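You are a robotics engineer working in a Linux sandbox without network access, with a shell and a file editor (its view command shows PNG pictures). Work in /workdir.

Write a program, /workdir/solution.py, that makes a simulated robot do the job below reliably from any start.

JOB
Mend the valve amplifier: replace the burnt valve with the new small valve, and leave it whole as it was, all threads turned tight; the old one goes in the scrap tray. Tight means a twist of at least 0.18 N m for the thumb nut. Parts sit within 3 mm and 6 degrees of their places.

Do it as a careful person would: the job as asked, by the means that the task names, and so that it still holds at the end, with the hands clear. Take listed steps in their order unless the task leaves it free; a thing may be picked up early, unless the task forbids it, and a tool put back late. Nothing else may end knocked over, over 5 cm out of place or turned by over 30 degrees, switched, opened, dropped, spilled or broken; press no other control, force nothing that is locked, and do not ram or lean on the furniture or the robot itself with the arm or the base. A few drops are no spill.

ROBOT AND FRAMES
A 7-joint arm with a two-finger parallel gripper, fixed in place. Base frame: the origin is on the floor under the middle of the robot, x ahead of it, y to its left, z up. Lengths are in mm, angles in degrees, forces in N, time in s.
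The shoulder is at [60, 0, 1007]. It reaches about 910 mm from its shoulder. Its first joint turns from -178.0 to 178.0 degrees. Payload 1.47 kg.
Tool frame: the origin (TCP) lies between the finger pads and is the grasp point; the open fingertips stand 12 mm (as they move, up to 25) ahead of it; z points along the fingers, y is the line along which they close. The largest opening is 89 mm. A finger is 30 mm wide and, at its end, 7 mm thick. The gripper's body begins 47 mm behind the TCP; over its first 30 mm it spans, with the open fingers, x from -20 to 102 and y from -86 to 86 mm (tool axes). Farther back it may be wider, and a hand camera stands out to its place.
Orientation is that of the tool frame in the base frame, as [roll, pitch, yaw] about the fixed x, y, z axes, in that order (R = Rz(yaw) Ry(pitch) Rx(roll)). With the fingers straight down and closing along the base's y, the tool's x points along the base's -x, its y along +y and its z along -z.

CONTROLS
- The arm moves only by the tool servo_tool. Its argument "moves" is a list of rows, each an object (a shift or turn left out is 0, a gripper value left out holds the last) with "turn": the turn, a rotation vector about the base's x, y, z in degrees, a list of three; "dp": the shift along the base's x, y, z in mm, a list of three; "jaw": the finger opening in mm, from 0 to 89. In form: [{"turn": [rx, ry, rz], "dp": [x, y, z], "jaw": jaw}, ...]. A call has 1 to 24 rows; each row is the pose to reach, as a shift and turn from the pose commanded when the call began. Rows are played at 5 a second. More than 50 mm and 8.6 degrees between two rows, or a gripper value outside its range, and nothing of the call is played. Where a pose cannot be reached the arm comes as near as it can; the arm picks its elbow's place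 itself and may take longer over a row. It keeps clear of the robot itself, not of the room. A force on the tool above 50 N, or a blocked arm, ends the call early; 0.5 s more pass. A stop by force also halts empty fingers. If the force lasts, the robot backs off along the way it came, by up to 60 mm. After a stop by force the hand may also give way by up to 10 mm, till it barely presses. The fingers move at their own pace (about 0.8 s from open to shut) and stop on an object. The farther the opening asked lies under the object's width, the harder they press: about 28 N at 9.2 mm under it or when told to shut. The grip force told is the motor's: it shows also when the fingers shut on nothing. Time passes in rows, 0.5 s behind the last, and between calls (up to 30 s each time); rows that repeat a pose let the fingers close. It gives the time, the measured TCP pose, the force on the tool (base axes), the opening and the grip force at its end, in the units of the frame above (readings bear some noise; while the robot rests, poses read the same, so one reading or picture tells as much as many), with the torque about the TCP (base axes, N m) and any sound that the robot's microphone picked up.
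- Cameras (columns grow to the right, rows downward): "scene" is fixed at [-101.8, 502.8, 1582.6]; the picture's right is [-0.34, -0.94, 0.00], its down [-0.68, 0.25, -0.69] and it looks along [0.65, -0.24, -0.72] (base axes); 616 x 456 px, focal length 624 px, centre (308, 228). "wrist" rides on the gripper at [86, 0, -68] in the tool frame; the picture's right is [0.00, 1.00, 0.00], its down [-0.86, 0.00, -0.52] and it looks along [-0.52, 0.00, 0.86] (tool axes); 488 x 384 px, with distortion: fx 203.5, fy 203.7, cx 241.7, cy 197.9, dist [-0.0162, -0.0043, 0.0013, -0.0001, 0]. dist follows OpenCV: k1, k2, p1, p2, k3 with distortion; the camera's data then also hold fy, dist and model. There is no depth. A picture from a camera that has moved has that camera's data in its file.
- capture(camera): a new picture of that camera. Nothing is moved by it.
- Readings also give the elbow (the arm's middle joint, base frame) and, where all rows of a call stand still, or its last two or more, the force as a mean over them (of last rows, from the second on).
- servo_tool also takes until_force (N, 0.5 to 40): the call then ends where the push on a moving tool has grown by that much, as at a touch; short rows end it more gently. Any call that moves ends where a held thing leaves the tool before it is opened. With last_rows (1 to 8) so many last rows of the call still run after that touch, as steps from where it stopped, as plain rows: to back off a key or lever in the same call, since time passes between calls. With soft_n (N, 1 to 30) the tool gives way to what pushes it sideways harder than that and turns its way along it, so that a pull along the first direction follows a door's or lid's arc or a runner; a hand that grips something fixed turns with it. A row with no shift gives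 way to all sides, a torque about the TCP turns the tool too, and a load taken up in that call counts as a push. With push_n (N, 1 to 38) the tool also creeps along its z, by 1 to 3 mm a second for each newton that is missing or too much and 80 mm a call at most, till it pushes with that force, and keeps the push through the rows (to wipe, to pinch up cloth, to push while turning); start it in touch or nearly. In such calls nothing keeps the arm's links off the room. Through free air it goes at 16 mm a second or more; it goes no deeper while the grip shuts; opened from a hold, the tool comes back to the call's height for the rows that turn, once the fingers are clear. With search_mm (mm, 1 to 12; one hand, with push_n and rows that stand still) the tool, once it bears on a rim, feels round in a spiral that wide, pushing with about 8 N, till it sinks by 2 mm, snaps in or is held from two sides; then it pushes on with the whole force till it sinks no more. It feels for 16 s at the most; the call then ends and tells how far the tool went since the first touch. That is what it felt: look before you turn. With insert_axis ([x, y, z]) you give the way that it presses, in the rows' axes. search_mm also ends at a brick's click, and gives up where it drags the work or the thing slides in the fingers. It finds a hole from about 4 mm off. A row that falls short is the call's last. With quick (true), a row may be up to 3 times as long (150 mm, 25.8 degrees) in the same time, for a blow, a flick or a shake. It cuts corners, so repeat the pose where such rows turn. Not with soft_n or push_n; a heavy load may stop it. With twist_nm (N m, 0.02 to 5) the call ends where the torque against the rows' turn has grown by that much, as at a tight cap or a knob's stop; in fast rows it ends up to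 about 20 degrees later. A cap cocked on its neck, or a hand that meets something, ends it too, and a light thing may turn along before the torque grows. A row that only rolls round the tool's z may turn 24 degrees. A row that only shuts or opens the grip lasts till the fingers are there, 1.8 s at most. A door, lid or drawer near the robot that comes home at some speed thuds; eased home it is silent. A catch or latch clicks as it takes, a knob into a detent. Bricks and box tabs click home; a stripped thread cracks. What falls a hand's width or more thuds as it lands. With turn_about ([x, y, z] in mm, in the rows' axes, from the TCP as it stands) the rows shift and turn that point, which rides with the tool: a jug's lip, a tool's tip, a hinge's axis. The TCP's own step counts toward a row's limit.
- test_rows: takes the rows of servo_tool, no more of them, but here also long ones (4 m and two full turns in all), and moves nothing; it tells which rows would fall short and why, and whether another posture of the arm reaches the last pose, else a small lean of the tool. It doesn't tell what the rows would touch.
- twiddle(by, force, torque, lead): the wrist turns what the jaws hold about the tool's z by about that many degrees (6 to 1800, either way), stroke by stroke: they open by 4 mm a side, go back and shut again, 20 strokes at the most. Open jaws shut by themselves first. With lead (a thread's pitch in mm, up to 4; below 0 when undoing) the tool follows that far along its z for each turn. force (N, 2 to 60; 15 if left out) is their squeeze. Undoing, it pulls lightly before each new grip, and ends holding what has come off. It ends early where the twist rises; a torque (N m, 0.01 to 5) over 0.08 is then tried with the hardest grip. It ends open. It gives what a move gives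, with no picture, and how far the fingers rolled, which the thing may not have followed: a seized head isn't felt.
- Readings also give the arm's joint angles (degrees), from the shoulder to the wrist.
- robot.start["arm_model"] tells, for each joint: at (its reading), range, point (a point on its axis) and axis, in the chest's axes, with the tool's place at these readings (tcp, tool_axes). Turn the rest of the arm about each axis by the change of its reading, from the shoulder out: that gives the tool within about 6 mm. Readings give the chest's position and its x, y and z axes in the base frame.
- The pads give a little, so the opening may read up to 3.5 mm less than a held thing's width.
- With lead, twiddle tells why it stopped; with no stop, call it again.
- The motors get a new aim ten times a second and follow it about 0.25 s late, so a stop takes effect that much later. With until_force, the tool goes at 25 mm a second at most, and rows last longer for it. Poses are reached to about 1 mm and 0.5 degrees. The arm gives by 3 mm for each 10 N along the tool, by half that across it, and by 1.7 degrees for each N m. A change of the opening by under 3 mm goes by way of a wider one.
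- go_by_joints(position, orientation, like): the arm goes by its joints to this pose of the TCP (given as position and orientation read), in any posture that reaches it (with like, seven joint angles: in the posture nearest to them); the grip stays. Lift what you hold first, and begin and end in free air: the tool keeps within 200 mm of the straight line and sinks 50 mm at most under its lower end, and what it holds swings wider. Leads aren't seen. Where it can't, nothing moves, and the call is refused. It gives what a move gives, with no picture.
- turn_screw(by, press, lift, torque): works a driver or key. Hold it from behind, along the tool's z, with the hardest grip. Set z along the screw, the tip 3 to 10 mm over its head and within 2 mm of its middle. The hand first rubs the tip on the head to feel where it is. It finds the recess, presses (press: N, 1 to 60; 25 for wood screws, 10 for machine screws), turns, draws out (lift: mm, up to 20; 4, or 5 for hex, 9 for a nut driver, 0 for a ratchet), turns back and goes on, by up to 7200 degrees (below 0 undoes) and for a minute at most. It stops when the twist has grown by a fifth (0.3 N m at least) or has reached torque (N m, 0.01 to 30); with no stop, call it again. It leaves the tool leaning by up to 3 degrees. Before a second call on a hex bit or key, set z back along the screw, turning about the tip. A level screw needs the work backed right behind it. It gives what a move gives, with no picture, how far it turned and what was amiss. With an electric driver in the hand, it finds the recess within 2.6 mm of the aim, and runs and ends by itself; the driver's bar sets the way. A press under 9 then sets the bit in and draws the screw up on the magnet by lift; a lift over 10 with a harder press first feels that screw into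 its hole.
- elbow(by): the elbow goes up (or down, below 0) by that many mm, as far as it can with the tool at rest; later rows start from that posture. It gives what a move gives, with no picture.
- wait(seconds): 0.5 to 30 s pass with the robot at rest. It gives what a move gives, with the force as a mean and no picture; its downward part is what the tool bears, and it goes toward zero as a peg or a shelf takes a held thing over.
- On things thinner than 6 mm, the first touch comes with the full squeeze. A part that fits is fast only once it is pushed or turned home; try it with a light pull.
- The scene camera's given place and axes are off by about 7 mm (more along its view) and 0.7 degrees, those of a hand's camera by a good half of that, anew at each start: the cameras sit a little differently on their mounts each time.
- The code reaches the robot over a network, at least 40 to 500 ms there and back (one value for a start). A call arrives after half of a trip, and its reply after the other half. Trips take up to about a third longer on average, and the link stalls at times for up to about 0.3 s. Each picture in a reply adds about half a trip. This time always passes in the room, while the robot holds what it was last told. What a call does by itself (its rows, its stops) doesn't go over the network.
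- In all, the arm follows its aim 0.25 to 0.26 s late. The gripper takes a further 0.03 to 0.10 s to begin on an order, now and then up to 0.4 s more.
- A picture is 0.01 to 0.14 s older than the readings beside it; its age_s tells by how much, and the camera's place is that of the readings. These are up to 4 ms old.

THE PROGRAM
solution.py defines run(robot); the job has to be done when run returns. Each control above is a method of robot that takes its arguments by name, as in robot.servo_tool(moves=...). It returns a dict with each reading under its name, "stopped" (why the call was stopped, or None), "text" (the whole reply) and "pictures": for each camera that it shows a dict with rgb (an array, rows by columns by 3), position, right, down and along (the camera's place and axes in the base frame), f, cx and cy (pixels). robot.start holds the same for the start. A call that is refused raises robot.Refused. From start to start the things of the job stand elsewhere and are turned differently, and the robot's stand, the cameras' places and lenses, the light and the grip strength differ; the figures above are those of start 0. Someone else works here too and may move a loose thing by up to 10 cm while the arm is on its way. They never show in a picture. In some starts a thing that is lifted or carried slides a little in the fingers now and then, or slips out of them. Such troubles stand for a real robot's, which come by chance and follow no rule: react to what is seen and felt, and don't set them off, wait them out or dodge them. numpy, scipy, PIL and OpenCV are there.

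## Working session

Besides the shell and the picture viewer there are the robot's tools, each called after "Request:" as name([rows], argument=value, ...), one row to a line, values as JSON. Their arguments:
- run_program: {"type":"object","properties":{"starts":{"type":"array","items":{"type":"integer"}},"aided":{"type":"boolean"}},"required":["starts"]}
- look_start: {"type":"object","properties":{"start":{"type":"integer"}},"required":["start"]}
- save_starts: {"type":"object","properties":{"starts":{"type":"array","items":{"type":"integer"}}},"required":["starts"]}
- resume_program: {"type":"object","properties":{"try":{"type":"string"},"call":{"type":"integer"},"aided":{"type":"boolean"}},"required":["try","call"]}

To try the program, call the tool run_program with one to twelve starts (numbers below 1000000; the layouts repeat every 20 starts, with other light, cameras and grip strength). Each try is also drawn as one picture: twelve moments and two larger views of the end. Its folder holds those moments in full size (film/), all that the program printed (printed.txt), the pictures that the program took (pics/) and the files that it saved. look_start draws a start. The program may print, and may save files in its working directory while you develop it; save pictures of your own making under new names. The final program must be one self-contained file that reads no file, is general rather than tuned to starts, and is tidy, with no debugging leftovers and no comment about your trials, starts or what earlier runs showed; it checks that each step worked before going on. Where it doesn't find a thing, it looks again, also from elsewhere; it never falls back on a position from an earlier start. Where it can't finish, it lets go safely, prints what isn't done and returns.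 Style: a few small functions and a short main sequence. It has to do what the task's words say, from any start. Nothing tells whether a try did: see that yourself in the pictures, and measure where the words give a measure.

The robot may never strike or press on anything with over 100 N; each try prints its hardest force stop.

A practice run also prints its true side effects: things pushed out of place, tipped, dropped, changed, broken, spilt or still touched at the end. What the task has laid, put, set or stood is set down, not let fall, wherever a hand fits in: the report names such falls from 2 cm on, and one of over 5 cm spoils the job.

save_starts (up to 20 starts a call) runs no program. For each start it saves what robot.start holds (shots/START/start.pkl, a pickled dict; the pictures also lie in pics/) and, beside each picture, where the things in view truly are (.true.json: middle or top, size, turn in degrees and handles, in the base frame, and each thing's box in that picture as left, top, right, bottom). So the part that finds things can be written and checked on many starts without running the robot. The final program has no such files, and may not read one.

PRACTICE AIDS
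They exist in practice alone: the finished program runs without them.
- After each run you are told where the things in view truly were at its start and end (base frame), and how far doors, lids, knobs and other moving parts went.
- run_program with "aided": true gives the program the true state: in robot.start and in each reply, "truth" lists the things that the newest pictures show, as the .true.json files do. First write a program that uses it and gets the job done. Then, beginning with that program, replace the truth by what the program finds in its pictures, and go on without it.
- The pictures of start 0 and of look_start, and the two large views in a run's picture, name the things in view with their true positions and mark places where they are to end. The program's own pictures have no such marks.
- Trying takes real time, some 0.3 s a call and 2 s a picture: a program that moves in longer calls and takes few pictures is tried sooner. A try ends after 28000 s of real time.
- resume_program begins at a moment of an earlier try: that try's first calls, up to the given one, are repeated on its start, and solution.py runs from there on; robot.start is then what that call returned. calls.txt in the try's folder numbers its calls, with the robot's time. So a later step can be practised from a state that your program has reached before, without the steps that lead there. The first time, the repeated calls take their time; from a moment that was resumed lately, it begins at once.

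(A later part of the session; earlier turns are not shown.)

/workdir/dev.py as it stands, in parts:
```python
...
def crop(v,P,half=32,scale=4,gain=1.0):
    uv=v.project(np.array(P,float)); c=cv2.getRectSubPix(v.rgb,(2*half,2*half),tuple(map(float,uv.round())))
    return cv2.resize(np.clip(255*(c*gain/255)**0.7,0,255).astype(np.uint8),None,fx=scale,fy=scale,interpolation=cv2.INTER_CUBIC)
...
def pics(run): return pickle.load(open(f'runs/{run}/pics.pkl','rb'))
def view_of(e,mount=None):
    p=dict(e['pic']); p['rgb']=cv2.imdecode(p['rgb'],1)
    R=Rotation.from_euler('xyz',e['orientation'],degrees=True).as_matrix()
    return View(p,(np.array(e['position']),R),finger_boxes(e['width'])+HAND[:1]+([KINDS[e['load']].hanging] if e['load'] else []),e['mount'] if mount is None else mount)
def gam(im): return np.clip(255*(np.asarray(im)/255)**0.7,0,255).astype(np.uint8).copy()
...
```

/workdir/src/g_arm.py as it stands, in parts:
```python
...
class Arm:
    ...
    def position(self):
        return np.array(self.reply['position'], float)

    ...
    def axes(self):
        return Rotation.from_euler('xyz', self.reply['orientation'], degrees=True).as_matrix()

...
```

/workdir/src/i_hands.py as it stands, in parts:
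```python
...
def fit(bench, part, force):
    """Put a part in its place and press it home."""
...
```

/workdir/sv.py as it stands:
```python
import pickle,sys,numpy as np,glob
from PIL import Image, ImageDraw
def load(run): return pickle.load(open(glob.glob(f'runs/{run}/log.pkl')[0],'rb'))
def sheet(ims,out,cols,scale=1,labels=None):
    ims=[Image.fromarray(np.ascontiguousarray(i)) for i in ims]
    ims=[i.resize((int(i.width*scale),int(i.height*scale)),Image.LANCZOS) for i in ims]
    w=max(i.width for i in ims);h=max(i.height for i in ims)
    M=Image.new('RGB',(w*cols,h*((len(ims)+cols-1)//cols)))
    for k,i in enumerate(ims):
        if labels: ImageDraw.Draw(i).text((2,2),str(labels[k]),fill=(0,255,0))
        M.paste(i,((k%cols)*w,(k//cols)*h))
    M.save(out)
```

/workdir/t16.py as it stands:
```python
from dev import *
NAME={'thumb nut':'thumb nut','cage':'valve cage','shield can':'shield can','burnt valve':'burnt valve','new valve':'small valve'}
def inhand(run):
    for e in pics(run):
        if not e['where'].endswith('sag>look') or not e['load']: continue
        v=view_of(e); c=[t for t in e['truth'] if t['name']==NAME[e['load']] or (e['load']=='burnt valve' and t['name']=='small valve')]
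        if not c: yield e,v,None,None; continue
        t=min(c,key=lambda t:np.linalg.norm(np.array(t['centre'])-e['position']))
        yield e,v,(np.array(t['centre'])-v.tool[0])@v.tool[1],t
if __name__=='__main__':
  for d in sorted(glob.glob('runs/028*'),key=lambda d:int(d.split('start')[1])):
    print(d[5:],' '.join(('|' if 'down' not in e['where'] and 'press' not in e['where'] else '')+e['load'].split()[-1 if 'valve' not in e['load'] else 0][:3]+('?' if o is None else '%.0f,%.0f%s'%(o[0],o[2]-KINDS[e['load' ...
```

```bash
cd /workdir && for r in 028_start5 028_start7 028_start8 021_start9; do echo == $r; grep -n -B3 -A3 -m2 -E "left the tool|TROUBLE" runs/$r/log.txt | sed 's/ J\[[^]]*\]//' | cut -c1-230; done; python3 t16.py
```

```text
== 028_start5
352-302 screw_on>stand_ready>pick>grip>set_jaw t706 [384.5 200.1 777.4] F[-0.01 0.09 -0.07] T0.0 w25.5 
353-303 screw_on>stand_ready>pick>sag>look PIC 43 amplifier[410 373 819 -37 0] cage[394 351 838 -38 0] valve[393 350 838 -37 0] valve[424 326 838 -37 0] valve[361 375 832 -108 1] can[361 375 833 -38 0] nut[385 200 758 39 0] nut[30
354-304 screw_on>stand_ready>pick>shift t708 [384.6 198.9 797.5] F[-0.80 0.10 -0.60] T-0.02 w25.5 
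355:305 screw_on>go_over>check_amp>travel>glide t711 [384.7 200.0 959.6] F[0.70 -0.70 -0.20] T-0.03 w14.2 stopped in row 8: the held thing left the tool; the commanded pose is now the measured one
356:  # TROUBLE the thumb nut slipped out of the fingers
357-306 glide t712 [385.0 200.2 974.6] F[-0.30 0.20 0.20] T-0.01 w14.2 
358-307 screw_on>stand_ready>pick>locate>search>sweep>travel>glide t714 [572.3 251.3 999.3] F[0.80 0.50 -0.60] T-0.01 w14.2 
359-308 screw_on>stand_ready>pick>locate>search>sweep>look PIC 44 amplifier[410 373 819 -37 0] cage[394 351 838 -38 0] valve[393 350 838 -37 0] valve[424 326 838 -37 0] valve[361 375 832 -108 1] can[361 375 833 -38 0] nut[390 193 
== 028_start7
346-296 screw_on>stand_ready>pick>grip>set_jaw t597 [476.4 250.5 776.7] F[-0.23 -0.17 0.36] T-0.02 w25.4 
347-297 screw_on>stand_ready>pick>sag>look PIC 44 amplifier[525 406 819 -34 0] cage[510 381 838 -33 0] valve[476 404 832 166 0] nut[476 251 758 37 1] nut[327 462 758 94 0] scrap[679 205 754 -61 0] tray[679 205 764 -61 0] leaflet[7
348-298 screw_on>stand_ready>pick>shift t599 [476.5 250.5 798.1] F[0.00 0.60 -1.80] T-0.01 w25.4 
349:299 screw_on>go_over>check_amp>travel>glide t600 [478.0 251.5 929.0] F[0.40 0.70 2.70] T0.0 w14.5 stopped in row 7: the held thing left the tool; the commanded pose is now the measured one
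350:  # TROUBLE the thumb nut slipped out of the fingers
351-300 glide t602 [476.4 250.6 968.9] F[0.20 0.40 0.50] T0.01 w14.5 
352-301 screw_on>stand_ready>pick>locate>search>sweep>travel>glide t605 [684.9 282.6 1000.1] F[0.00 0.30 -0.10] T-0.03 w14.5 
353-302 screw_on>stand_ready>pick>locate>search>sweep>look PIC 45 amplifier[525 406 819 -34 0] cage[510 381 838 -33 0] valve[476 404 832 166 0] nut[494 265 763 -77 90] nut[327 462 758 94 0] valve[678 204 781 18 0] scrap[679 205 75
== 028_start8
211-183 remove>lift_off>grip>set_jaw t357 [210.7 327.5 861.8] F[-0.09 -0.20 0.17] T0.1 w50.3 
212-184 remove>lift_off>sag>look PIC 19 amplifier[229 350 819 -39 0] cage[211 328 838 -39 0] valve[214 630 777 -54 0] nut[367 212 758 21 0] nut[5 530 758 105 0] scrap[509 266 754 -74 0] holder[119 483 762 -41 0] tray[509 266 764 -
213-185 remove>lift_off>shift t360 [210.9 326.6 880.2] F[0.10 0.00 -1.60] T0.0 w50.3 
214:186 remove>lift_off>shift t363 [212.1 327.9 925.1] F[0.10 0.40 0.40] T0.01 w39.1 stopped in row 6: the held thing left the tool; the commanded pose is now the measured one
215:  # TROUBLE the cage slipped out of the fingers
216-187 glide t364 [211.7 327.2 975.8] F[-0.30 -0.60 -0.50] T0.01 w39.1 
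217-188 remove>lift_off>go_over>check_amp>travel>glide t368 [155.4 256.8 973.0] F[-0.30 -0.80 0.00] T0.0 w39.1 
218-189 remove>lift_off>go_over>check_amp>look PIC 20 amplifier[229 350 819 -39 0] cage[212 329 838 -39 0] valve[214 630 777 -54 0] nut[367 212 758 21 0] nut[5 530 758 105 0] scrap[509 266 754 -74 0] holder[119 483 762 -41 0] tray
== 021_start9
424-378 fit>stand_ready>pick>reach_down>settle t804 [164.0 597.0 819.5] F[-0.10 0.20 0.30] T0.0 w72.3 
425-379 fit>stand_ready>pick>grip>set_jaw t805 [163.7 596.9 819.6] F[0.09 -0.09 0.53] T-0.02 w49.8 
426-380 fit>stand_ready>pick>shift t807 [164.0 596.3 839.1] F[-0.30 -0.60 -1.90] T0.02 w49.8 
427:381 fit>go_over>travel>glide t809 [209.5 560.0 976.5] F[4.30 -0.30 0.60] T0.04 w39.1 stopped in row 9: the held thing left the tool; the commanded pose is now the measured one
428:  # TROUBLE the cage slipped out of the fingers
429-Traceback (most recent call last):
430-  File "solution.py", line 1227, in attempt
431-    return step(bench, *arguments)
028_start0 |nut-1,0 nut0,0 |nut1,0 nut1,0 |cag0,0 cag0,4 |can0,-1 can0,-1 |bur0,1 bur0,2t9 |new-1,0 new-1,0 |can0,0 can0,0 |cag1,0 cag1,-1 |nut0,0 nut0,0
028_start1 |nut3,1 nut1,1 |nut1,3 nut1,2 |cag-1,0 cag-1,0 |can-1,0 can-2,0 |bur-1,0 bur-1,0 |new-1,0 new-2,0 |can0,-1 can-1,0 can0,-1 |cag-1,0 cag0,0 |nut1,0 nut1,0
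028_start3 |nut0,1 nut0,0 |nut-1,1 nut-1,1 |cag-1,0 cag-1,0 |can-2,0 can-1,0 |bur-2,0 bur-1,0 |new-1,0 new-1,-1 |can-1,0 can-1,1 can0,0
028_start4 |new-8,-3t90 new-8,-3t90 |new-10,-2t90 new-10,-3 |nut1,0 nut1,0 |nut1,1 nut0,1 |cag-2,1 cag-1,1 |can1,0 can-1,0 |bur0,0 bur-1,0 |new0,0 new1,0 |can2,-1 can2,0 can1,-1 |cag0,0 cag0,0 |nut1,-1 nut0,0 nut0,-1
028_start5 |nut-1,0 nut0,0 |nut0,0 nut0,0 |cag0,0 cag0,8 |can0,0 can0,0 |bur0,0 bur0,0 |new2,0 new1,0 new1,0 |can0,0 can0,0 |cag1,1 cag1,1 |nut0,0
028_start7 |nut0,0 nut-1,0 |nut0,1 nut0,1 |cag0,0 cag1,0 |can-1,-1 can-1,-1 |bur-1,-1 bur-1,0 |new0,1 new-1,0 |can0,0 can0,0 |cag1,0 cag1,7 |nut0,0
028_start8 |nut0,1 nut0,1 |nut0,0 nut0,0 |cag0,0 |cag0,0 cag0,0 |can0,0 can0,0 |bur0,0 bur0,0 |new-1,0 new-1,0 |can0,-1 can1,-1 can0,-1 |cag1,1 cag0,8 |nut2,0 nut3,0 nut3,0
028_start10 |nut0,1 nut1,1 |nut0,0 nut0,0 |cag0,0 cag1,-1 |can0,-1 can1,-1 |bur0,0 bur0,0 |new-1,0 new-1,0 |can1,0 can1,0
028_start12 |new-4,-11 new-4,-11 |nut0,1 nut-1,2 |nut1,0 nut1,0 |cag0,0 cag0,0 |can0,0 can0,0 |bur0,0 bur0,0 |new0,-1 new0,-1 |can0,1 can0,1 |cag0,1 cag0,1 |nut2,0 nut2,0
028_start13 |new-4,-6 new-4,-6 |nut1,0 nut2,0 |nut1,2 nut1,1 |cag-1,1 cag-1,1 |can-1,0 can-1,-1 |bur-1,0 bur0,1 |new0,1 new0,1 new1,1 |can0,-1 can0,-1 |cag-3,1 cag-2,4 |nut2,0 nut2,0 nut2,0 |nut-7,4 nut-6,4 |nut-15,-1 nut-15,-1 |nut0,0 nut0,0 nut0,0 |nut1,2t180 nut1,2t179 nut1,2t175
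028_start15 |nut1,0 nut1,1 |nut0,0 nut0,0 |cag0,1 cag0,1 |can-1,0 can0,0 |bur-1,1 bur0,1 |new-1,1 new-1,1 |can1,0 can0,0
028_start16 |nut1,1 nut0,1 |nut1,0 nut1,0 |cag0,0 cag-1,0 |can0,-1 can-1,-1 |bur-1,-1 bur-1,-1 |new0,0 new0,0 |can0,-1 can0,0
```

```bash
cd /workdir && python3 - <<'E'
import pickle
s=pickle.load(open('shots/0/start.pkl','rb'))
for j in s['arm_model']['joints'] if 'joints' in s['arm_model'] else s['arm_model']: print(j)
import json,glob
print(open(glob.glob('shots/0/**/*scene.true.json',recursive=True)[0]).read()[:1800])
E
```

```text
at
range
point
axis
slides
tcp
tool_axes
{"time_s": 0.0, "things": [{"name": "valve amplifier", "centre": [506.0, 400.0, 819.0], "size": [220.0, 140.0, 138.0], "yaw": -46.0, "tilt": 0, "foot_top_z": [750.0, 888.0], "box": [163, 220, 308, 372]}, {"name": "valve cage", "centre": [485.0, 380.0, 838.0], "size": [180.0, 50.0, 76.0], "yaw": -46.0, "tilt": 0, "foot_top_z": [800.0, 876.0], "box": [205, 217, 294, 342]}, {"name": "tall valve", "centre": [485.0, 380.0, 838.0], "size": [22.0, 22.0, 65.0], "yaw": -46.0, "tilt": 0, "foot_top_z": [805.0, 870.0]}, {"name": "tall valve", "centre": [513.0, 352.0, 838.0], "size": [22.0, 22.0, 65.0], "yaw": -46.0, "tilt": 0, "foot_top_z": [805.0, 870.0]}, {"name": "small valve", "centre": [365.0, 520.0, 777.0], "size": [21.0, 21.0, 54.0], "yaw": -57.0, "tilt": 0, "foot_top_z": [750.0, 804.0], "box": [177, 379, 195, 405]}, {"name": "shield can", "centre": [458.0, 409.0, 833.0], "size": [28.0, 28.0, 65.0], "yaw": -46.0, "tilt": 0, "foot_top_z": [800.0, 865.0]}, {"name": "thumb nut", "centre": [432.0, 435.0, 884.0], "size": [26.0, 26.0, 16.0], "yaw": -46.0, "tilt": 0, "foot_top_z": [876.0, 892.0], "box": [214, 284, 234, 304]}, {"name": "thumb nut", "centre": [538.0, 326.0, 884.0], "size": [26.0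, 26.0, 16.0], "yaw": -46.0, "tilt": 0, "foot_top_z": [876.0, 892.0], "box": [266, 215, 284, 231]}, {"name": "scrap", "top": [749.0, 307.0, 754.0], "size": [114.0, 94.0], "yaw": -53.0}]}
```

```bash
cd /workdir && cat > t17.py <<'E'
from t16 import *
ims=[];lab=[]
for run in ('028_start5','028_start13','028_start1'):
    for e,v,o,t in inhand(run):
        if e['load']=='cage' and len([l for l in lab if l.startswith(run[4:])])<1: ims.append(gam(v.rgb)); lab.append(run[4:]+' '+e['where'][-30:])
for run in ('028_start5','028_start13','028_start1'):
    for e in pics(run):
        if 'still_there' in e['where']:
            c=[t for t in e['truth'] if t['name']=='shield can' and t['centre'][2]<800 and np.hypot(*(np.array(t['centre'][:2])-e['position'][:2]))<10]
            if c: v=view_of(e); ims.append(crop(v,c[0]['centre'],48,4)); lab.append('can')
sheet(ims,'view/a.png',3,1,lab)
E
python3 t17.py
```

```text
(no output)
```

View /workdir/view/a.png

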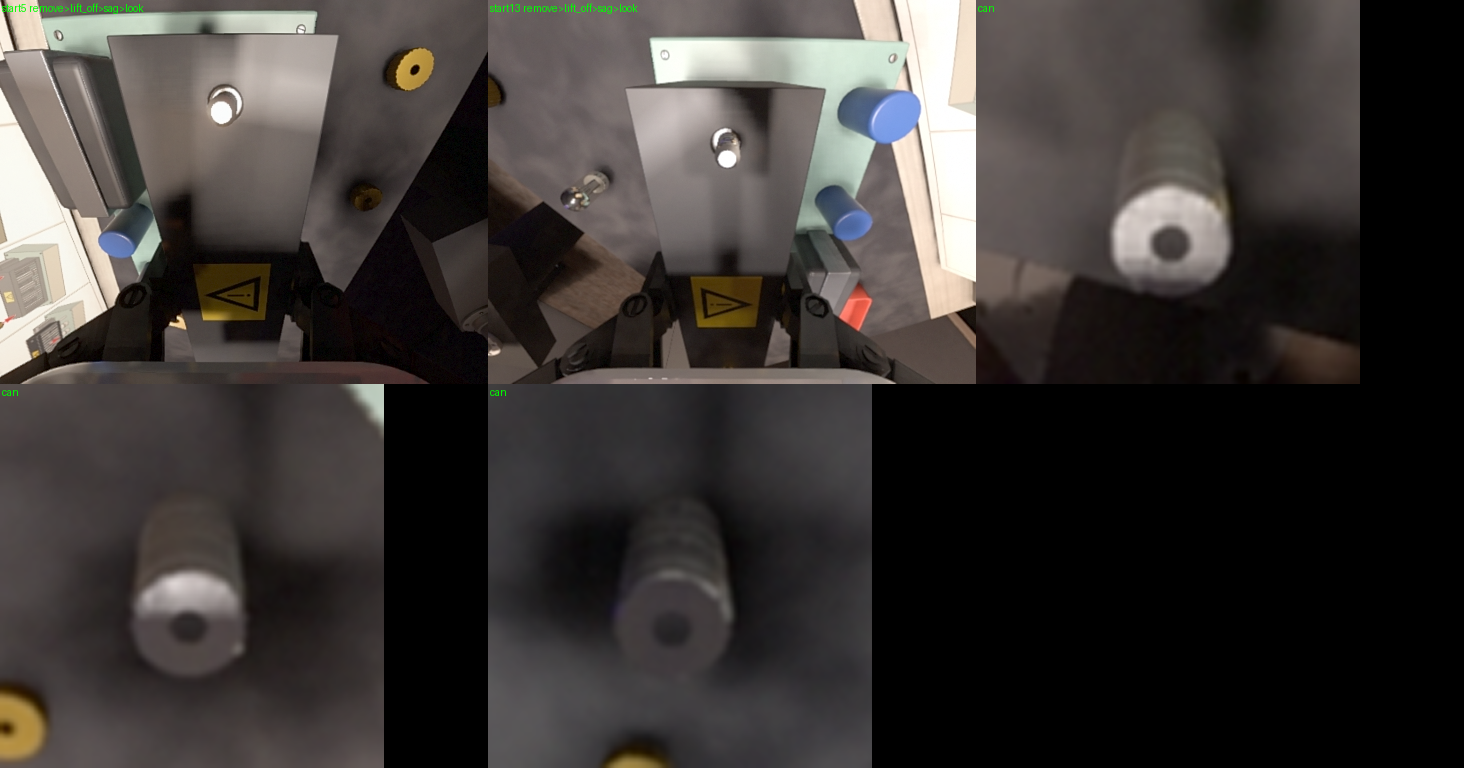

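```bash
cd /workdir && cp -r src src_v1 && cp dev.py dev_v1.py && cat > src/a_geo.py <<'E'
"""Replace the burnt valve of the valve amplifier with the new small valve.

Lengths are in mm and angles in degrees. A box is (x0, x1, y0, y1, z0, z1) in the frame
of the thing that it belongs to, and a solid is a level pose with its boxes.
"""
import itertools
import math
from collections import namedtuple
from functools import cached_property

import cv2
import numpy as np
from scipy import ndimage
from scipy.optimize import least_squares
from scipy.spatial.transform import Rotation

TABLE, DECK, CAGE_TOP, STUD_TOP = 750.0, 800.0, 876.0, 888.0
SHOULDER = np.array([60.0, 0.0])
UP = np.array([0.0, 0.0, 1.0])

# The amplifier: x along its front, y toward its back, z as in the base frame.
STUDS, SOCKET, CAGE_MIDDLE = [(-76, -28), (76, -28)], (-40, -28), (0, -28)
CHASSIS = (-110, 110, -70, 70, TABLE, DECK)
FIXTURES = [(-91, -65, 32, 58, DECK, 840), (-23, 3, 32, 58, DECK, 840), (14, 92, 22, 66, DECK, 856),
            (-11, 51, -39, -17, DECK, 870), *[(x - 3, x + 3, y - 3, y + 3, DECK, STUD_TOP) for x, y in STUDS]]
DECK_SIZE, LABEL_SIZE = (218.0, 138.0), (40.0, 30.0)

# The hand behind its fingers, in the tool frame.
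HAND = [(-25, 25, -52, 52, -100, -49), (-38, 38, -52, 52, -190, -100), (-46, 46, -46, 46, -300, -190)]
FITTINGS = [(-57, -30, -28, 28, -125, -84), (74, 112, -16, 16, -104, -66), (38, 80, -8, 8, -130, -88)]


class Trouble(Exception):
    """A step could not be done."""


# ---------------------------------------------------------------- geometry

class Pose:
    """A position, and axes as the columns of a matrix."""

    def __init__(self, position, axes=np.eye(3)):
        self.position, self.axes = np.array(position, float), axes

    def __matmul__(self, inner):
        return Pose(self.outward(inner.position), self.axes @ inner.axes)

    def outward(self, points):
        """Points of this frame, in the frame around it."""
        return self.position + np.asarray(points) @ self.axes.T

    def inward(self, points):
        return (points - self.position) @ self.axes

    def inverse(self):
        return Pose(self.inward(np.zeros(3)), self.axes.T)

    def raised(self, by):
        return Pose(self.position + by * UP, self.axes)

    def at_height(self, z):
        return Pose(at(self.position, z), self.axes)

    @property
    def z(self):
        return self.position[2]

    @property
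    def heading(self):
        return heading_of(self.axes[:, 0])

    @property
    def roll(self):
        """The heading, counted from the bearing at which the shoulder sees this pose."""
        return wrap(self.heading - bearing_of(self.position))


def wrap(angle):
    return (angle + 180) % 360 - 180


def unit(heading):
    return np.array([math.cos(math.radians(heading)), math.sin(math.radians(heading))])


def heading_of(vector):
    return math.degrees(math.atan2(vector[1], vector[0]))


def bearing_of(point):
    return heading_of(point[:2] - SHOULDER)


def apart(a, b=SHOULDER):
    """The level distance between points."""
    return np.linalg.norm(np.asarray(a)[..., :2] - np.asarray(b)[..., :2], axis=-1)


def polar(bearing, distance):
    return SHOULDER + distance * unit(bearing)


def at(xy, z):
    return np.array([xy[0], xy[1], z], float)


def turn(vector):
    return Rotation.from_rotvec(vector, degrees=True).as_matrix()


def turn_between(start, end):
    return Rotation.from_matrix(end @ start.T).as_rotvec(degrees=True)


def level_pose(xy, heading):
    return Pose(at(xy, 0), turn(heading * UP))


def hand_pose(position, heading, lean=0.0):
    """The tool with its fingers down and its camera toward heading; the fingers lean that way."""
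    return Pose(position, turn(heading * UP) @ np.diag([1.0, -1.0, -1.0]) @ turn([0, lean, 0]))


def grid(xs, ys, z):
    x, y = np.meshgrid(xs, ys)
    return np.stack([x, y, np.full(x.shape, float(z))], -1)


def rectangle(size, middle, step):
    """Points along a level rectangle, clear of its corners, and their outward normals."""
    points, normals = [], []
    for normal in np.array([(1, 0), (0, 1), (-1, 0), (0, -1)]):
        out, side = size if normal[0] else size[::-1]
        for s in np.linspace(3 - side / 2, side / 2 - 3, int(side / step)):
            points.append(middle + at(normal * out / 2 + s * normal[::-1], 0))
            normals.append(at(normal, 0))
    return np.array(points), np.array(normals)


def skin(boxes, step=9):
    """Points spread over the faces of boxes."""
    points = []
    for box in boxes:
        lines = [np.linspace(a, b, math.ceil((b - a) / step) + 1) for a, b in zip(box[0::2], box[1::2])]
        block = np.stack(np.meshgrid(*lines), -1).reshape(-1, 3)
        points.append(block[((block == box[0::2]) | (block == box[1::2])).any(1)])
    return np.vstack(points)


def hidden(eye, points, boxes, margin):
    """Which points lie in or behind one of the boxes, as seen from eye."""
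    rays = points - eye
    rays = np.where(np.abs(rays) < 1e-6, 1e-6, rays)
    result = np.zeros(points.shape[:-1], bool)
    for box in boxes:
        a = (np.array(box[0::2]) - margin - eye) / rays
        b = (np.array(box[1::2]) + margin - eye) / rays
        enter, leave = np.minimum(a, b).max(-1), np.maximum(a, b).min(-1)
        result |= (enter < leave) & (enter < 1) & (leave > 0)
    return result


def finger_boxes(opening):
    tip = np.interp(opening, [0, 20, 35, 50, 60, 89], [24.4, 25.3, 24.5, 23.1, 21.2, 12.3])
    y = opening / 2
    one = [(-15, 15, y, y + 7, tip - 43, tip), (-8, 8, y, y + 15, tip - 43, tip - 7),
           (-15, 15, y - 5, y + 22, tip - 70, tip - 43), (-8, 8, y, min(y + 48, 86), -100, tip - 62)]
    return one + [(x0, x1, -y1, -y0, z0, z1) for x0, x1, y0, y1, z0, z1 in one]
E
cat > src/b_view.py <<'E'


# ---------------------------------------------------------------- pictures

class View:
    """A picture, with its camera and the hand that carried it."""

    def __init__(self, picture, tool, opening, mount):
        self.rgb = np.asarray(picture['rgb'], np.float32)
        self.grey = self.rgb.mean(2)
        self.focal = np.array([picture['f'], picture.get('fy', picture['f'])])
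        self.centre = np.array([picture['cx'], picture['cy']])
        self.dist = np.array(picture.get('dist', np.zeros(5)), float)
        self.given = Pose(picture['position'], np.array([picture['right'], picture['down'], picture['along']]).T)
        self.hand = (tool, finger_boxes(opening) + HAND[:1])
        self.correct(mount)

    def correct(self, mount):
        """Apply the camera's shift and turn on its mount."""
        self.camera = self.given @ Pose(mount[:3], turn(mount[3:]))
        self.eye = self.camera.position

    @cached_property
    def yellow(self):
        """The excess of green over blue, which a white sheen leaves as it is."""
        _, green, blue = np.moveaxis(self.rgb, -1, 0)
        return green - np.median((green + 5) / (blue + 5)) * blue

    @cached_property
    def golden(self):
        """The share of yellow in each pixel, which a shadow leaves as it is."""
        return np.clip(self.yellow / (self.grey + 15), 0, 1)

    @cached_property
    def slopes(self):
        """The relative change of brightness to the right and downward."""
        return slopes_of(np.log(self.grey + 10))

    def project(self, points):
        p = self.camera.inward(points)
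        depth = np.maximum(p[..., 2], 1e-3)
        x, y = np.clip(p[..., 0] / depth, -2, 2), np.clip(p[..., 1] / depth, -2, 2)
        k1, k2, p1, p2, k3 = self.dist
        r = x * x + y * y
        gain = 1 + r * (k1 + r * (k2 + r * k3))
        u = x * gain + 2 * p1 * x * y + p2 * (r + 2 * x * x)
        v = y * gain + p1 * (r + 2 * y * y) + 2 * p2 * x * y
        return np.stack([u, v], -1) * self.focal + self.centre

    def shows(self, points, solids=(), margin=3, border=4):
        """Which points lie in the picture, behind neither the hand nor one of the solids."""
        pixels = self.project(points)
        shown = ((pixels > border) & (pixels < np.array(self.grey.shape[::-1]) - border - 1)).all(-1)
        shown &= self.camera.inward(points)[..., 2] > 10
        for (pose, boxes), spare in [(self.hand, 2), *[(solid, margin) for solid in solids]]:
            shown &= ~hidden(pose.inward(self.eye), pose.inward(points), boxes, spare)
        return shown

    def sample(self, image, points):
        return read_pixels(image, self.project(points))


def slopes_of(image):
    return np.stack(np.gradient(cv2.GaussianBlur(image, (0, 0), 0.7))[::-1], -1)


def read_pixels(image, pixels):
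    flat = pixels.reshape(-1, 2).astype(np.float32)
    rows = np.pad(flat, ((0, -len(flat) % 512 or 512), (0, 0))).reshape(-1, 512, 2)
    values = cv2.remap(np.asarray(image, np.float32), rows, None, cv2.INTER_LINEAR, borderMode=cv2.BORDER_REPLICATE)
    return values.reshape(-1, *image.shape[2:])[:len(flat)].reshape(pixels.shape[:-1] + image.shape[2:])


# What a view should show of a flat thing's outline: points and outward normals in that thing's frame.
Sight = namedtuple('Sight', 'view image points normals')


def find_edges(sight, pose, reach):
    """Near each point of a sight, the strongest step from bright inside to dark outside."""
    view, image, points, normals = sight
    pixels, along, out = (view.project(pose.outward(points + step)) for step in (0, np.cross(UP, normals), normals))
    along = (along - pixels) / (np.linalg.norm(along - pixels, axis=1, keepdims=True) + 1e-9)
    across = along[:, ::-1] * [1, -1]
    across *= np.sign(np.sum(across * (out - pixels), 1, keepdims=True))
    steps = np.arange(-reach - 2, reach + 2.01, 0.25)
    line = pixels[:, None] + steps[:, None] * across[:, None]
    profile = sum(read_pixels(image, line + k * along[:, None]) for k in (-1, 0, 1)) / 3
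    fall = -ndimage.gaussian_filter1d(profile, 3, axis=1, order=1, mode='nearest')
    best = fall[:, 8:-8].argmax(1) + 8
    rows = np.arange(len(best))
    inner, outer = profile[rows, best - 8], profile[rows, best + 8]
    clear = (inner > 1.3 * np.maximum(outer, 0) + 8) & (best > 8) & (best < len(steps) - 9)
    return view, points[clear], (pixels + steps[best][:, None] * across)[clear], across[clear]


def solve_pose(edges, pose, freedom, slack, mount=()):
    """The pose, and if given the camera's mount, that best explain the edges, and how many agree.

    freedom tells how far the pose may well shift along, and turn about, each of its own axes.
    """
    def moved(x):
        return pose @ Pose(x[:3] * freedom[:3], turn(x[3:6] * freedom[3:]))

    def misfit(x):
        parts = [x[:6], x[6:7] - 0.3, x[7:10] / 10, x[10:]]
        for view, points, pixels, across in edges:
            if len(mount):
                view.correct(x[7:])
            parts.append(np.sum((view.project(moved(x).outward(points)) - pixels) * across, 1) + x[6])
        return np.concatenate(parts)

    x = least_squares(misfit, [0] * 6 + [0.3, *mount], loss='cauchy', f_scale=slack, x_scale='jac').x
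    return moved(x), x[7:], np.sum(np.abs(misfit(x)[len(x):]) < 1)


def fit_outline(sights, pose, freedom):
    """The pose that fits the sights near a guess, and the share of their points that confirm it."""
    for reach in (9, 5, 3, 2):
        edges = [find_edges(sight, pose, reach) for sight in sights]
        if sum(len(points) for _, points, _, _ in edges) < 12:
            return pose, 0.0
        pose, _, good = solve_pose(edges, pose, freedom, reach / 4)
    return pose, good / sum(len(sight.points) for sight in sights)
E
cat > src/c_amp.py <<'E'


# ---------------------------------------------------------------- finding the amplifier

ON_TABLE = np.array([30, 30, 0, 0, 0, 30])


def amp_boxes(caged):
    """What may stand on the chassis and hide it."""
    nuts = [(x - 13, x + 13, y - 13, y + 13, DECK, 892) for x, y in STUDS]
    return FIXTURES + ([(-90, 90, -53, -3, DECK, CAGE_TOP), *nuts] if caged else [(-54, -26, -42, -14, DECK, 865)])


def deck_guesses(view, near, span):
    """The poses within span of near where a bright rectangle the size of the deck is best outlined."""
    bright = np.clip(view.grey / np.percentile(view.grey, 45) - 1.3, 0, 1)
    half = int(math.hypot(*DECK_SIZE) / 2 + 12) // 3
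    steps = 3.0 * np.arange(-half - span // 3, half + span // 3 + 1)
    plane = grid(near[0] + steps, near[1] + steps, DECK)
    flat = (view.sample(bright, plane) * view.shows(plane)).astype(np.float32)
    patch = grid(*[3.0 * np.arange(-half, half + 1)] * 2, 0)
    headings, scores = np.arange(0, 180, 3), []
    for heading in headings:
        out = (np.abs(patch @ turn(heading * UP))[..., :2] - np.array(DECK_SIZE) / 2).max(-1)
        inner, outer = (out > -8) & (out < -1), (out > 1) & (out < 8)
        model = inner / inner.sum() - outer / outer.sum()
        scores.append(cv2.matchTemplate(flat, model.astype(np.float32), cv2.TM_CCORR))
    scores = np.array(scores)
    for _ in range(10):
        k, row, col = np.unravel_index(scores.argmax(), scores.shape)
        yield from (level_pose(plane[row + half, col + half], headings[k] + flip) for flip in (0, 180))
        scores[np.arange(k - 3, k + 4) % len(headings), max(row - 4, 0):row + 5, max(col - 4, 0):col + 5] = -1


def amp_sight(view, amp, caged, label):
    """The edges of the deck, and if asked those of the cage's label, that this view shows."""
    points, normals = rectangle(DECK_SIZE, DECK * UP, 4)
    beyond = np.sum((amp.inward(view.eye) - points) * normals, 1)
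    keep = ((beyond < 2) | (beyond > 70)) & view.shows(amp.outward(points), [(amp, amp_boxes(caged))], border=12)
    points, normals = points[keep], normals[keep]
    if label:
        more, outward = rectangle(LABEL_SIZE, at(CAGE_MIDDLE, CAGE_TOP + 1), 3)
        keep = view.shows(amp.outward(more), border=12)
        points, normals = np.vstack([points, more[keep]]), np.vstack([normals, outward[keep]])
    return Sight(view, view.grey, points, normals)


def fit_amp(view, amp, caged, label=False):
    """The amplifier's pose near a guess, and the share of its outline that was confirmed."""
    for _ in range(2):
        sight = amp_sight(view, amp, caged, label)
        if len(sight.points) < 45 or np.count_nonzero(sight.normals[:, :2], axis=0).min() < 8:
            return amp, 0.0
        amp, quality = fit_outline([sight], amp, ON_TABLE)
        if quality < 0.4:
            break
    return amp, quality


def amp_colours(view, amp, caged):
    """How well the colours bear out a pose: a green deck and, on the cage, a yellow label."""
    deck = grid(np.arange(-104, 105, 6), np.arange(-64, 65, 6), DECK).reshape(-1, 3)
    deck = amp.outward(deck[~hidden(amp.inward(view.eye), deck, amp_boxes(caged), 3)])
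    green = np.log((view.rgb[..., 1] + 10) / (view.rgb[..., 0] + 10))
    share = np.mean((view.sample(green, deck) > np.median(green) + 0.08) & view.shows(deck))
    if not caged:
        return share
    label, top = (np.median(view.sample(view.golden, amp.outward(rectangle(size, at(CAGE_MIDDLE, CAGE_TOP), 3)[0])))
                  for size in ((32, 22), (56, 42)))
    return share * np.clip((label - top) / 0.15, 0, 1)


def search_amp(view, near, span, caged, heading=None):
    """The likeliest pose of the amplifier and its score; a rough heading or the label tells front from back."""
    fits = [fit_amp(view, guess, caged, caged) for guess in deck_guesses(view, near, span)
            if heading is None or abs(wrap(guess.heading - heading)) < 80]
    fits = [(amp, quality * amp_colours(view, amp, caged)) for amp, quality in fits]
    return max(fits, key=lambda fit: fit[1], default=(None, 0.0))


def calibrate(views, amp):
    """The amplifier's pose and the camera's mount, from views at several heights and headings."""
    mount = np.zeros(6)
    for least in (0.25, 0.45):
        fits = [(view, *search_amp(view, amp.position, 21, True, amp.heading)) for view in views]
        fits = [(view, own) for view, own, quality in fits if quality > least]
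        if len(fits) < 3:
            raise Trouble('the amplifier is not seen well enough')
        for slack in (3, 0.5):
            edges = [find_edges(amp_sight(view, own, True, True), own, 3) for view, own in fits]
            amp, mount, _ = solve_pose(edges, amp, ON_TABLE, slack, mount)
            fits = [(view, amp) for view, _ in fits]
        for view in views:
            view.correct(mount)
    return amp, mount
E
cat > src/d_mat.py <<'E'


# ---------------------------------------------------------------- the mat and what lies on it

CELL, MAT_DEPTH, CLUTTER_HEIGHT = 2.5, 322, 29
MAT_GRID = grid(np.arange(-700, 560, CELL), np.arange(-315, -4, CELL), TABLE)


def find_mat(views, amp):
    """A frame on the mat's back edge behind the amplifier: x to the right, y toward the leaflet."""
    solids, best = [(amp, [CHASSIS] + amp_boxes(True))], (-1.0, None)
    levels = [np.log(view.grey + 8) for view in views]
    for heading in bearing_of(amp.position) - 90 + np.arange(-42, 42.1):
        frame = level_pose(amp.position, heading)
        plane = frame.outward(grid(np.arange(-450, 301, 10), np.arange(40, 340, 2), TABLE))
        rise = np.zeros(len(plane) - 4)
        for view, level in zip(views, levels):
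            shown, bright = view.shows(plane, solids, 4), view.sample(level, plane)
            rise += (np.clip(bright[4:] - bright[:-4], 0, 1) * shown[4:] * shown[:-4]).sum(1)
        if rise.max() > best[0]:
            best = (rise.max(), frame @ Pose((0, 44 + 2 * rise.argmax(), 0)))
    return best[1]


def disc(size):
    return cv2.getStructuringElement(cv2.MORPH_ELLIPSE, (int(size / CELL) | 1,) * 2)


def large_things(view, plane, shown):
    """The cells where this view shows something large that is brighter or more coloured than the mat."""
    if not shown.any():
        return shown
    colour = np.log(view.sample(view.rgb, plane) + 12)
    level = colour.max(2)
    ground = cv2.morphologyEx(np.where(shown, level, 9), cv2.MORPH_OPEN, np.ones((61, 61)))
    tint = colour[..., 0] - colour[..., 2]
    odd = (level > np.maximum(ground, np.median(level[shown])) + 0.5) | (np.abs(tint - np.median(tint[shown])) > 0.3)
    odd = ndimage.binary_fill_holes(cv2.morphologyEx((odd & shown).astype(np.uint8), cv2.MORPH_CLOSE, disc(6)))
    labels, _ = ndimage.label(odd, np.ones((3, 3)))
    return odd & (np.bincount(labels.ravel())[labels] * CELL ** 2 > 1500)


def find_clutter(views, mat, solids):
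    """The cells of the mat that most views of them show covered, short of its back edge."""
    plane = mat.outward(MAT_GRID + 8 * UP)
    shown = [view.shows(plane, solids) for view in views]
    covered = [large_things(view, plane, cells) for view, cells in zip(views, shown)]
    return (np.sum(covered, 0) > 0.6 * np.sum(shown, 0)) & (MAT_GRID[..., 1] < -22)


def standing_out(views, plane, solids, brass):
    """How much each cell stands out in all views: as a small yellow thing, or by its edges."""
    total, weights = np.zeros(plane.shape[:2]), np.zeros(plane.shape[:2])
    for view in views:
        shown = view.shows(plane, solids, 6)
        if brass:
            cue = view.sample(view.golden, plane)
            cue = cue - cv2.morphologyEx(cue, cv2.MORPH_OPEN, disc(40))
        else:
            shown &= cv2.dilate(large_things(view, plane, shown).astype(np.uint8), disc(16)) == 0
            cue = np.minimum(view.sample(np.linalg.norm(view.slopes, axis=-1), plane), 0.1)
        share = ndimage.gaussian_filter(shown.astype(float), 3)
        weight = np.maximum(share - 0.3, 0) * (400 / np.linalg.norm(plane - view.eye, axis=-1)) ** 2
        total += weight * ndimage.gaussian_filter(cue * shown, 3) / np.maximum(share, 0.3)
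        weights += weight
    return total / (weights + 0.3)


def peaks(score, plane, count):
    """The points with the highest scores, well apart from each other."""
    for _ in range(count):
        point = plane[np.unravel_index(score.argmax(), score.shape)]
        score = score * (apart(plane, point) > 30)
        yield point


def find_tray(view, mat):
    """The red tray's pose, or None."""
    plane = mat.outward(grid(np.arange(-700, 700, CELL), np.arange(-380, 120, CELL), TABLE + 24))
    red, green, blue = np.moveaxis(view.sample(view.rgb, plane), -1, 0)
    mask = view.shows(plane) & (red > 1.5 * green + 15) & (green - blue < 0.22 * (red - blue))
    mask = ndimage.binary_fill_holes(cv2.morphologyEx(mask.astype(np.uint8), cv2.MORPH_CLOSE, disc(15)))
    labels, count = ndimage.label(cv2.morphologyEx(mask.astype(np.uint8), cv2.MORPH_OPEN, disc(20)))
    for label in range(1, count + 1):
        middle, size, heading = cv2.minAreaRect(plane[labels == label][:, :2].astype(np.float32))
        if 108 < max(size) < 145 and 88 < min(size) < 125:
            return level_pose(middle, heading + 90 * (size[1] > size[0]))
    return None
E
```

```text
(no output)
```

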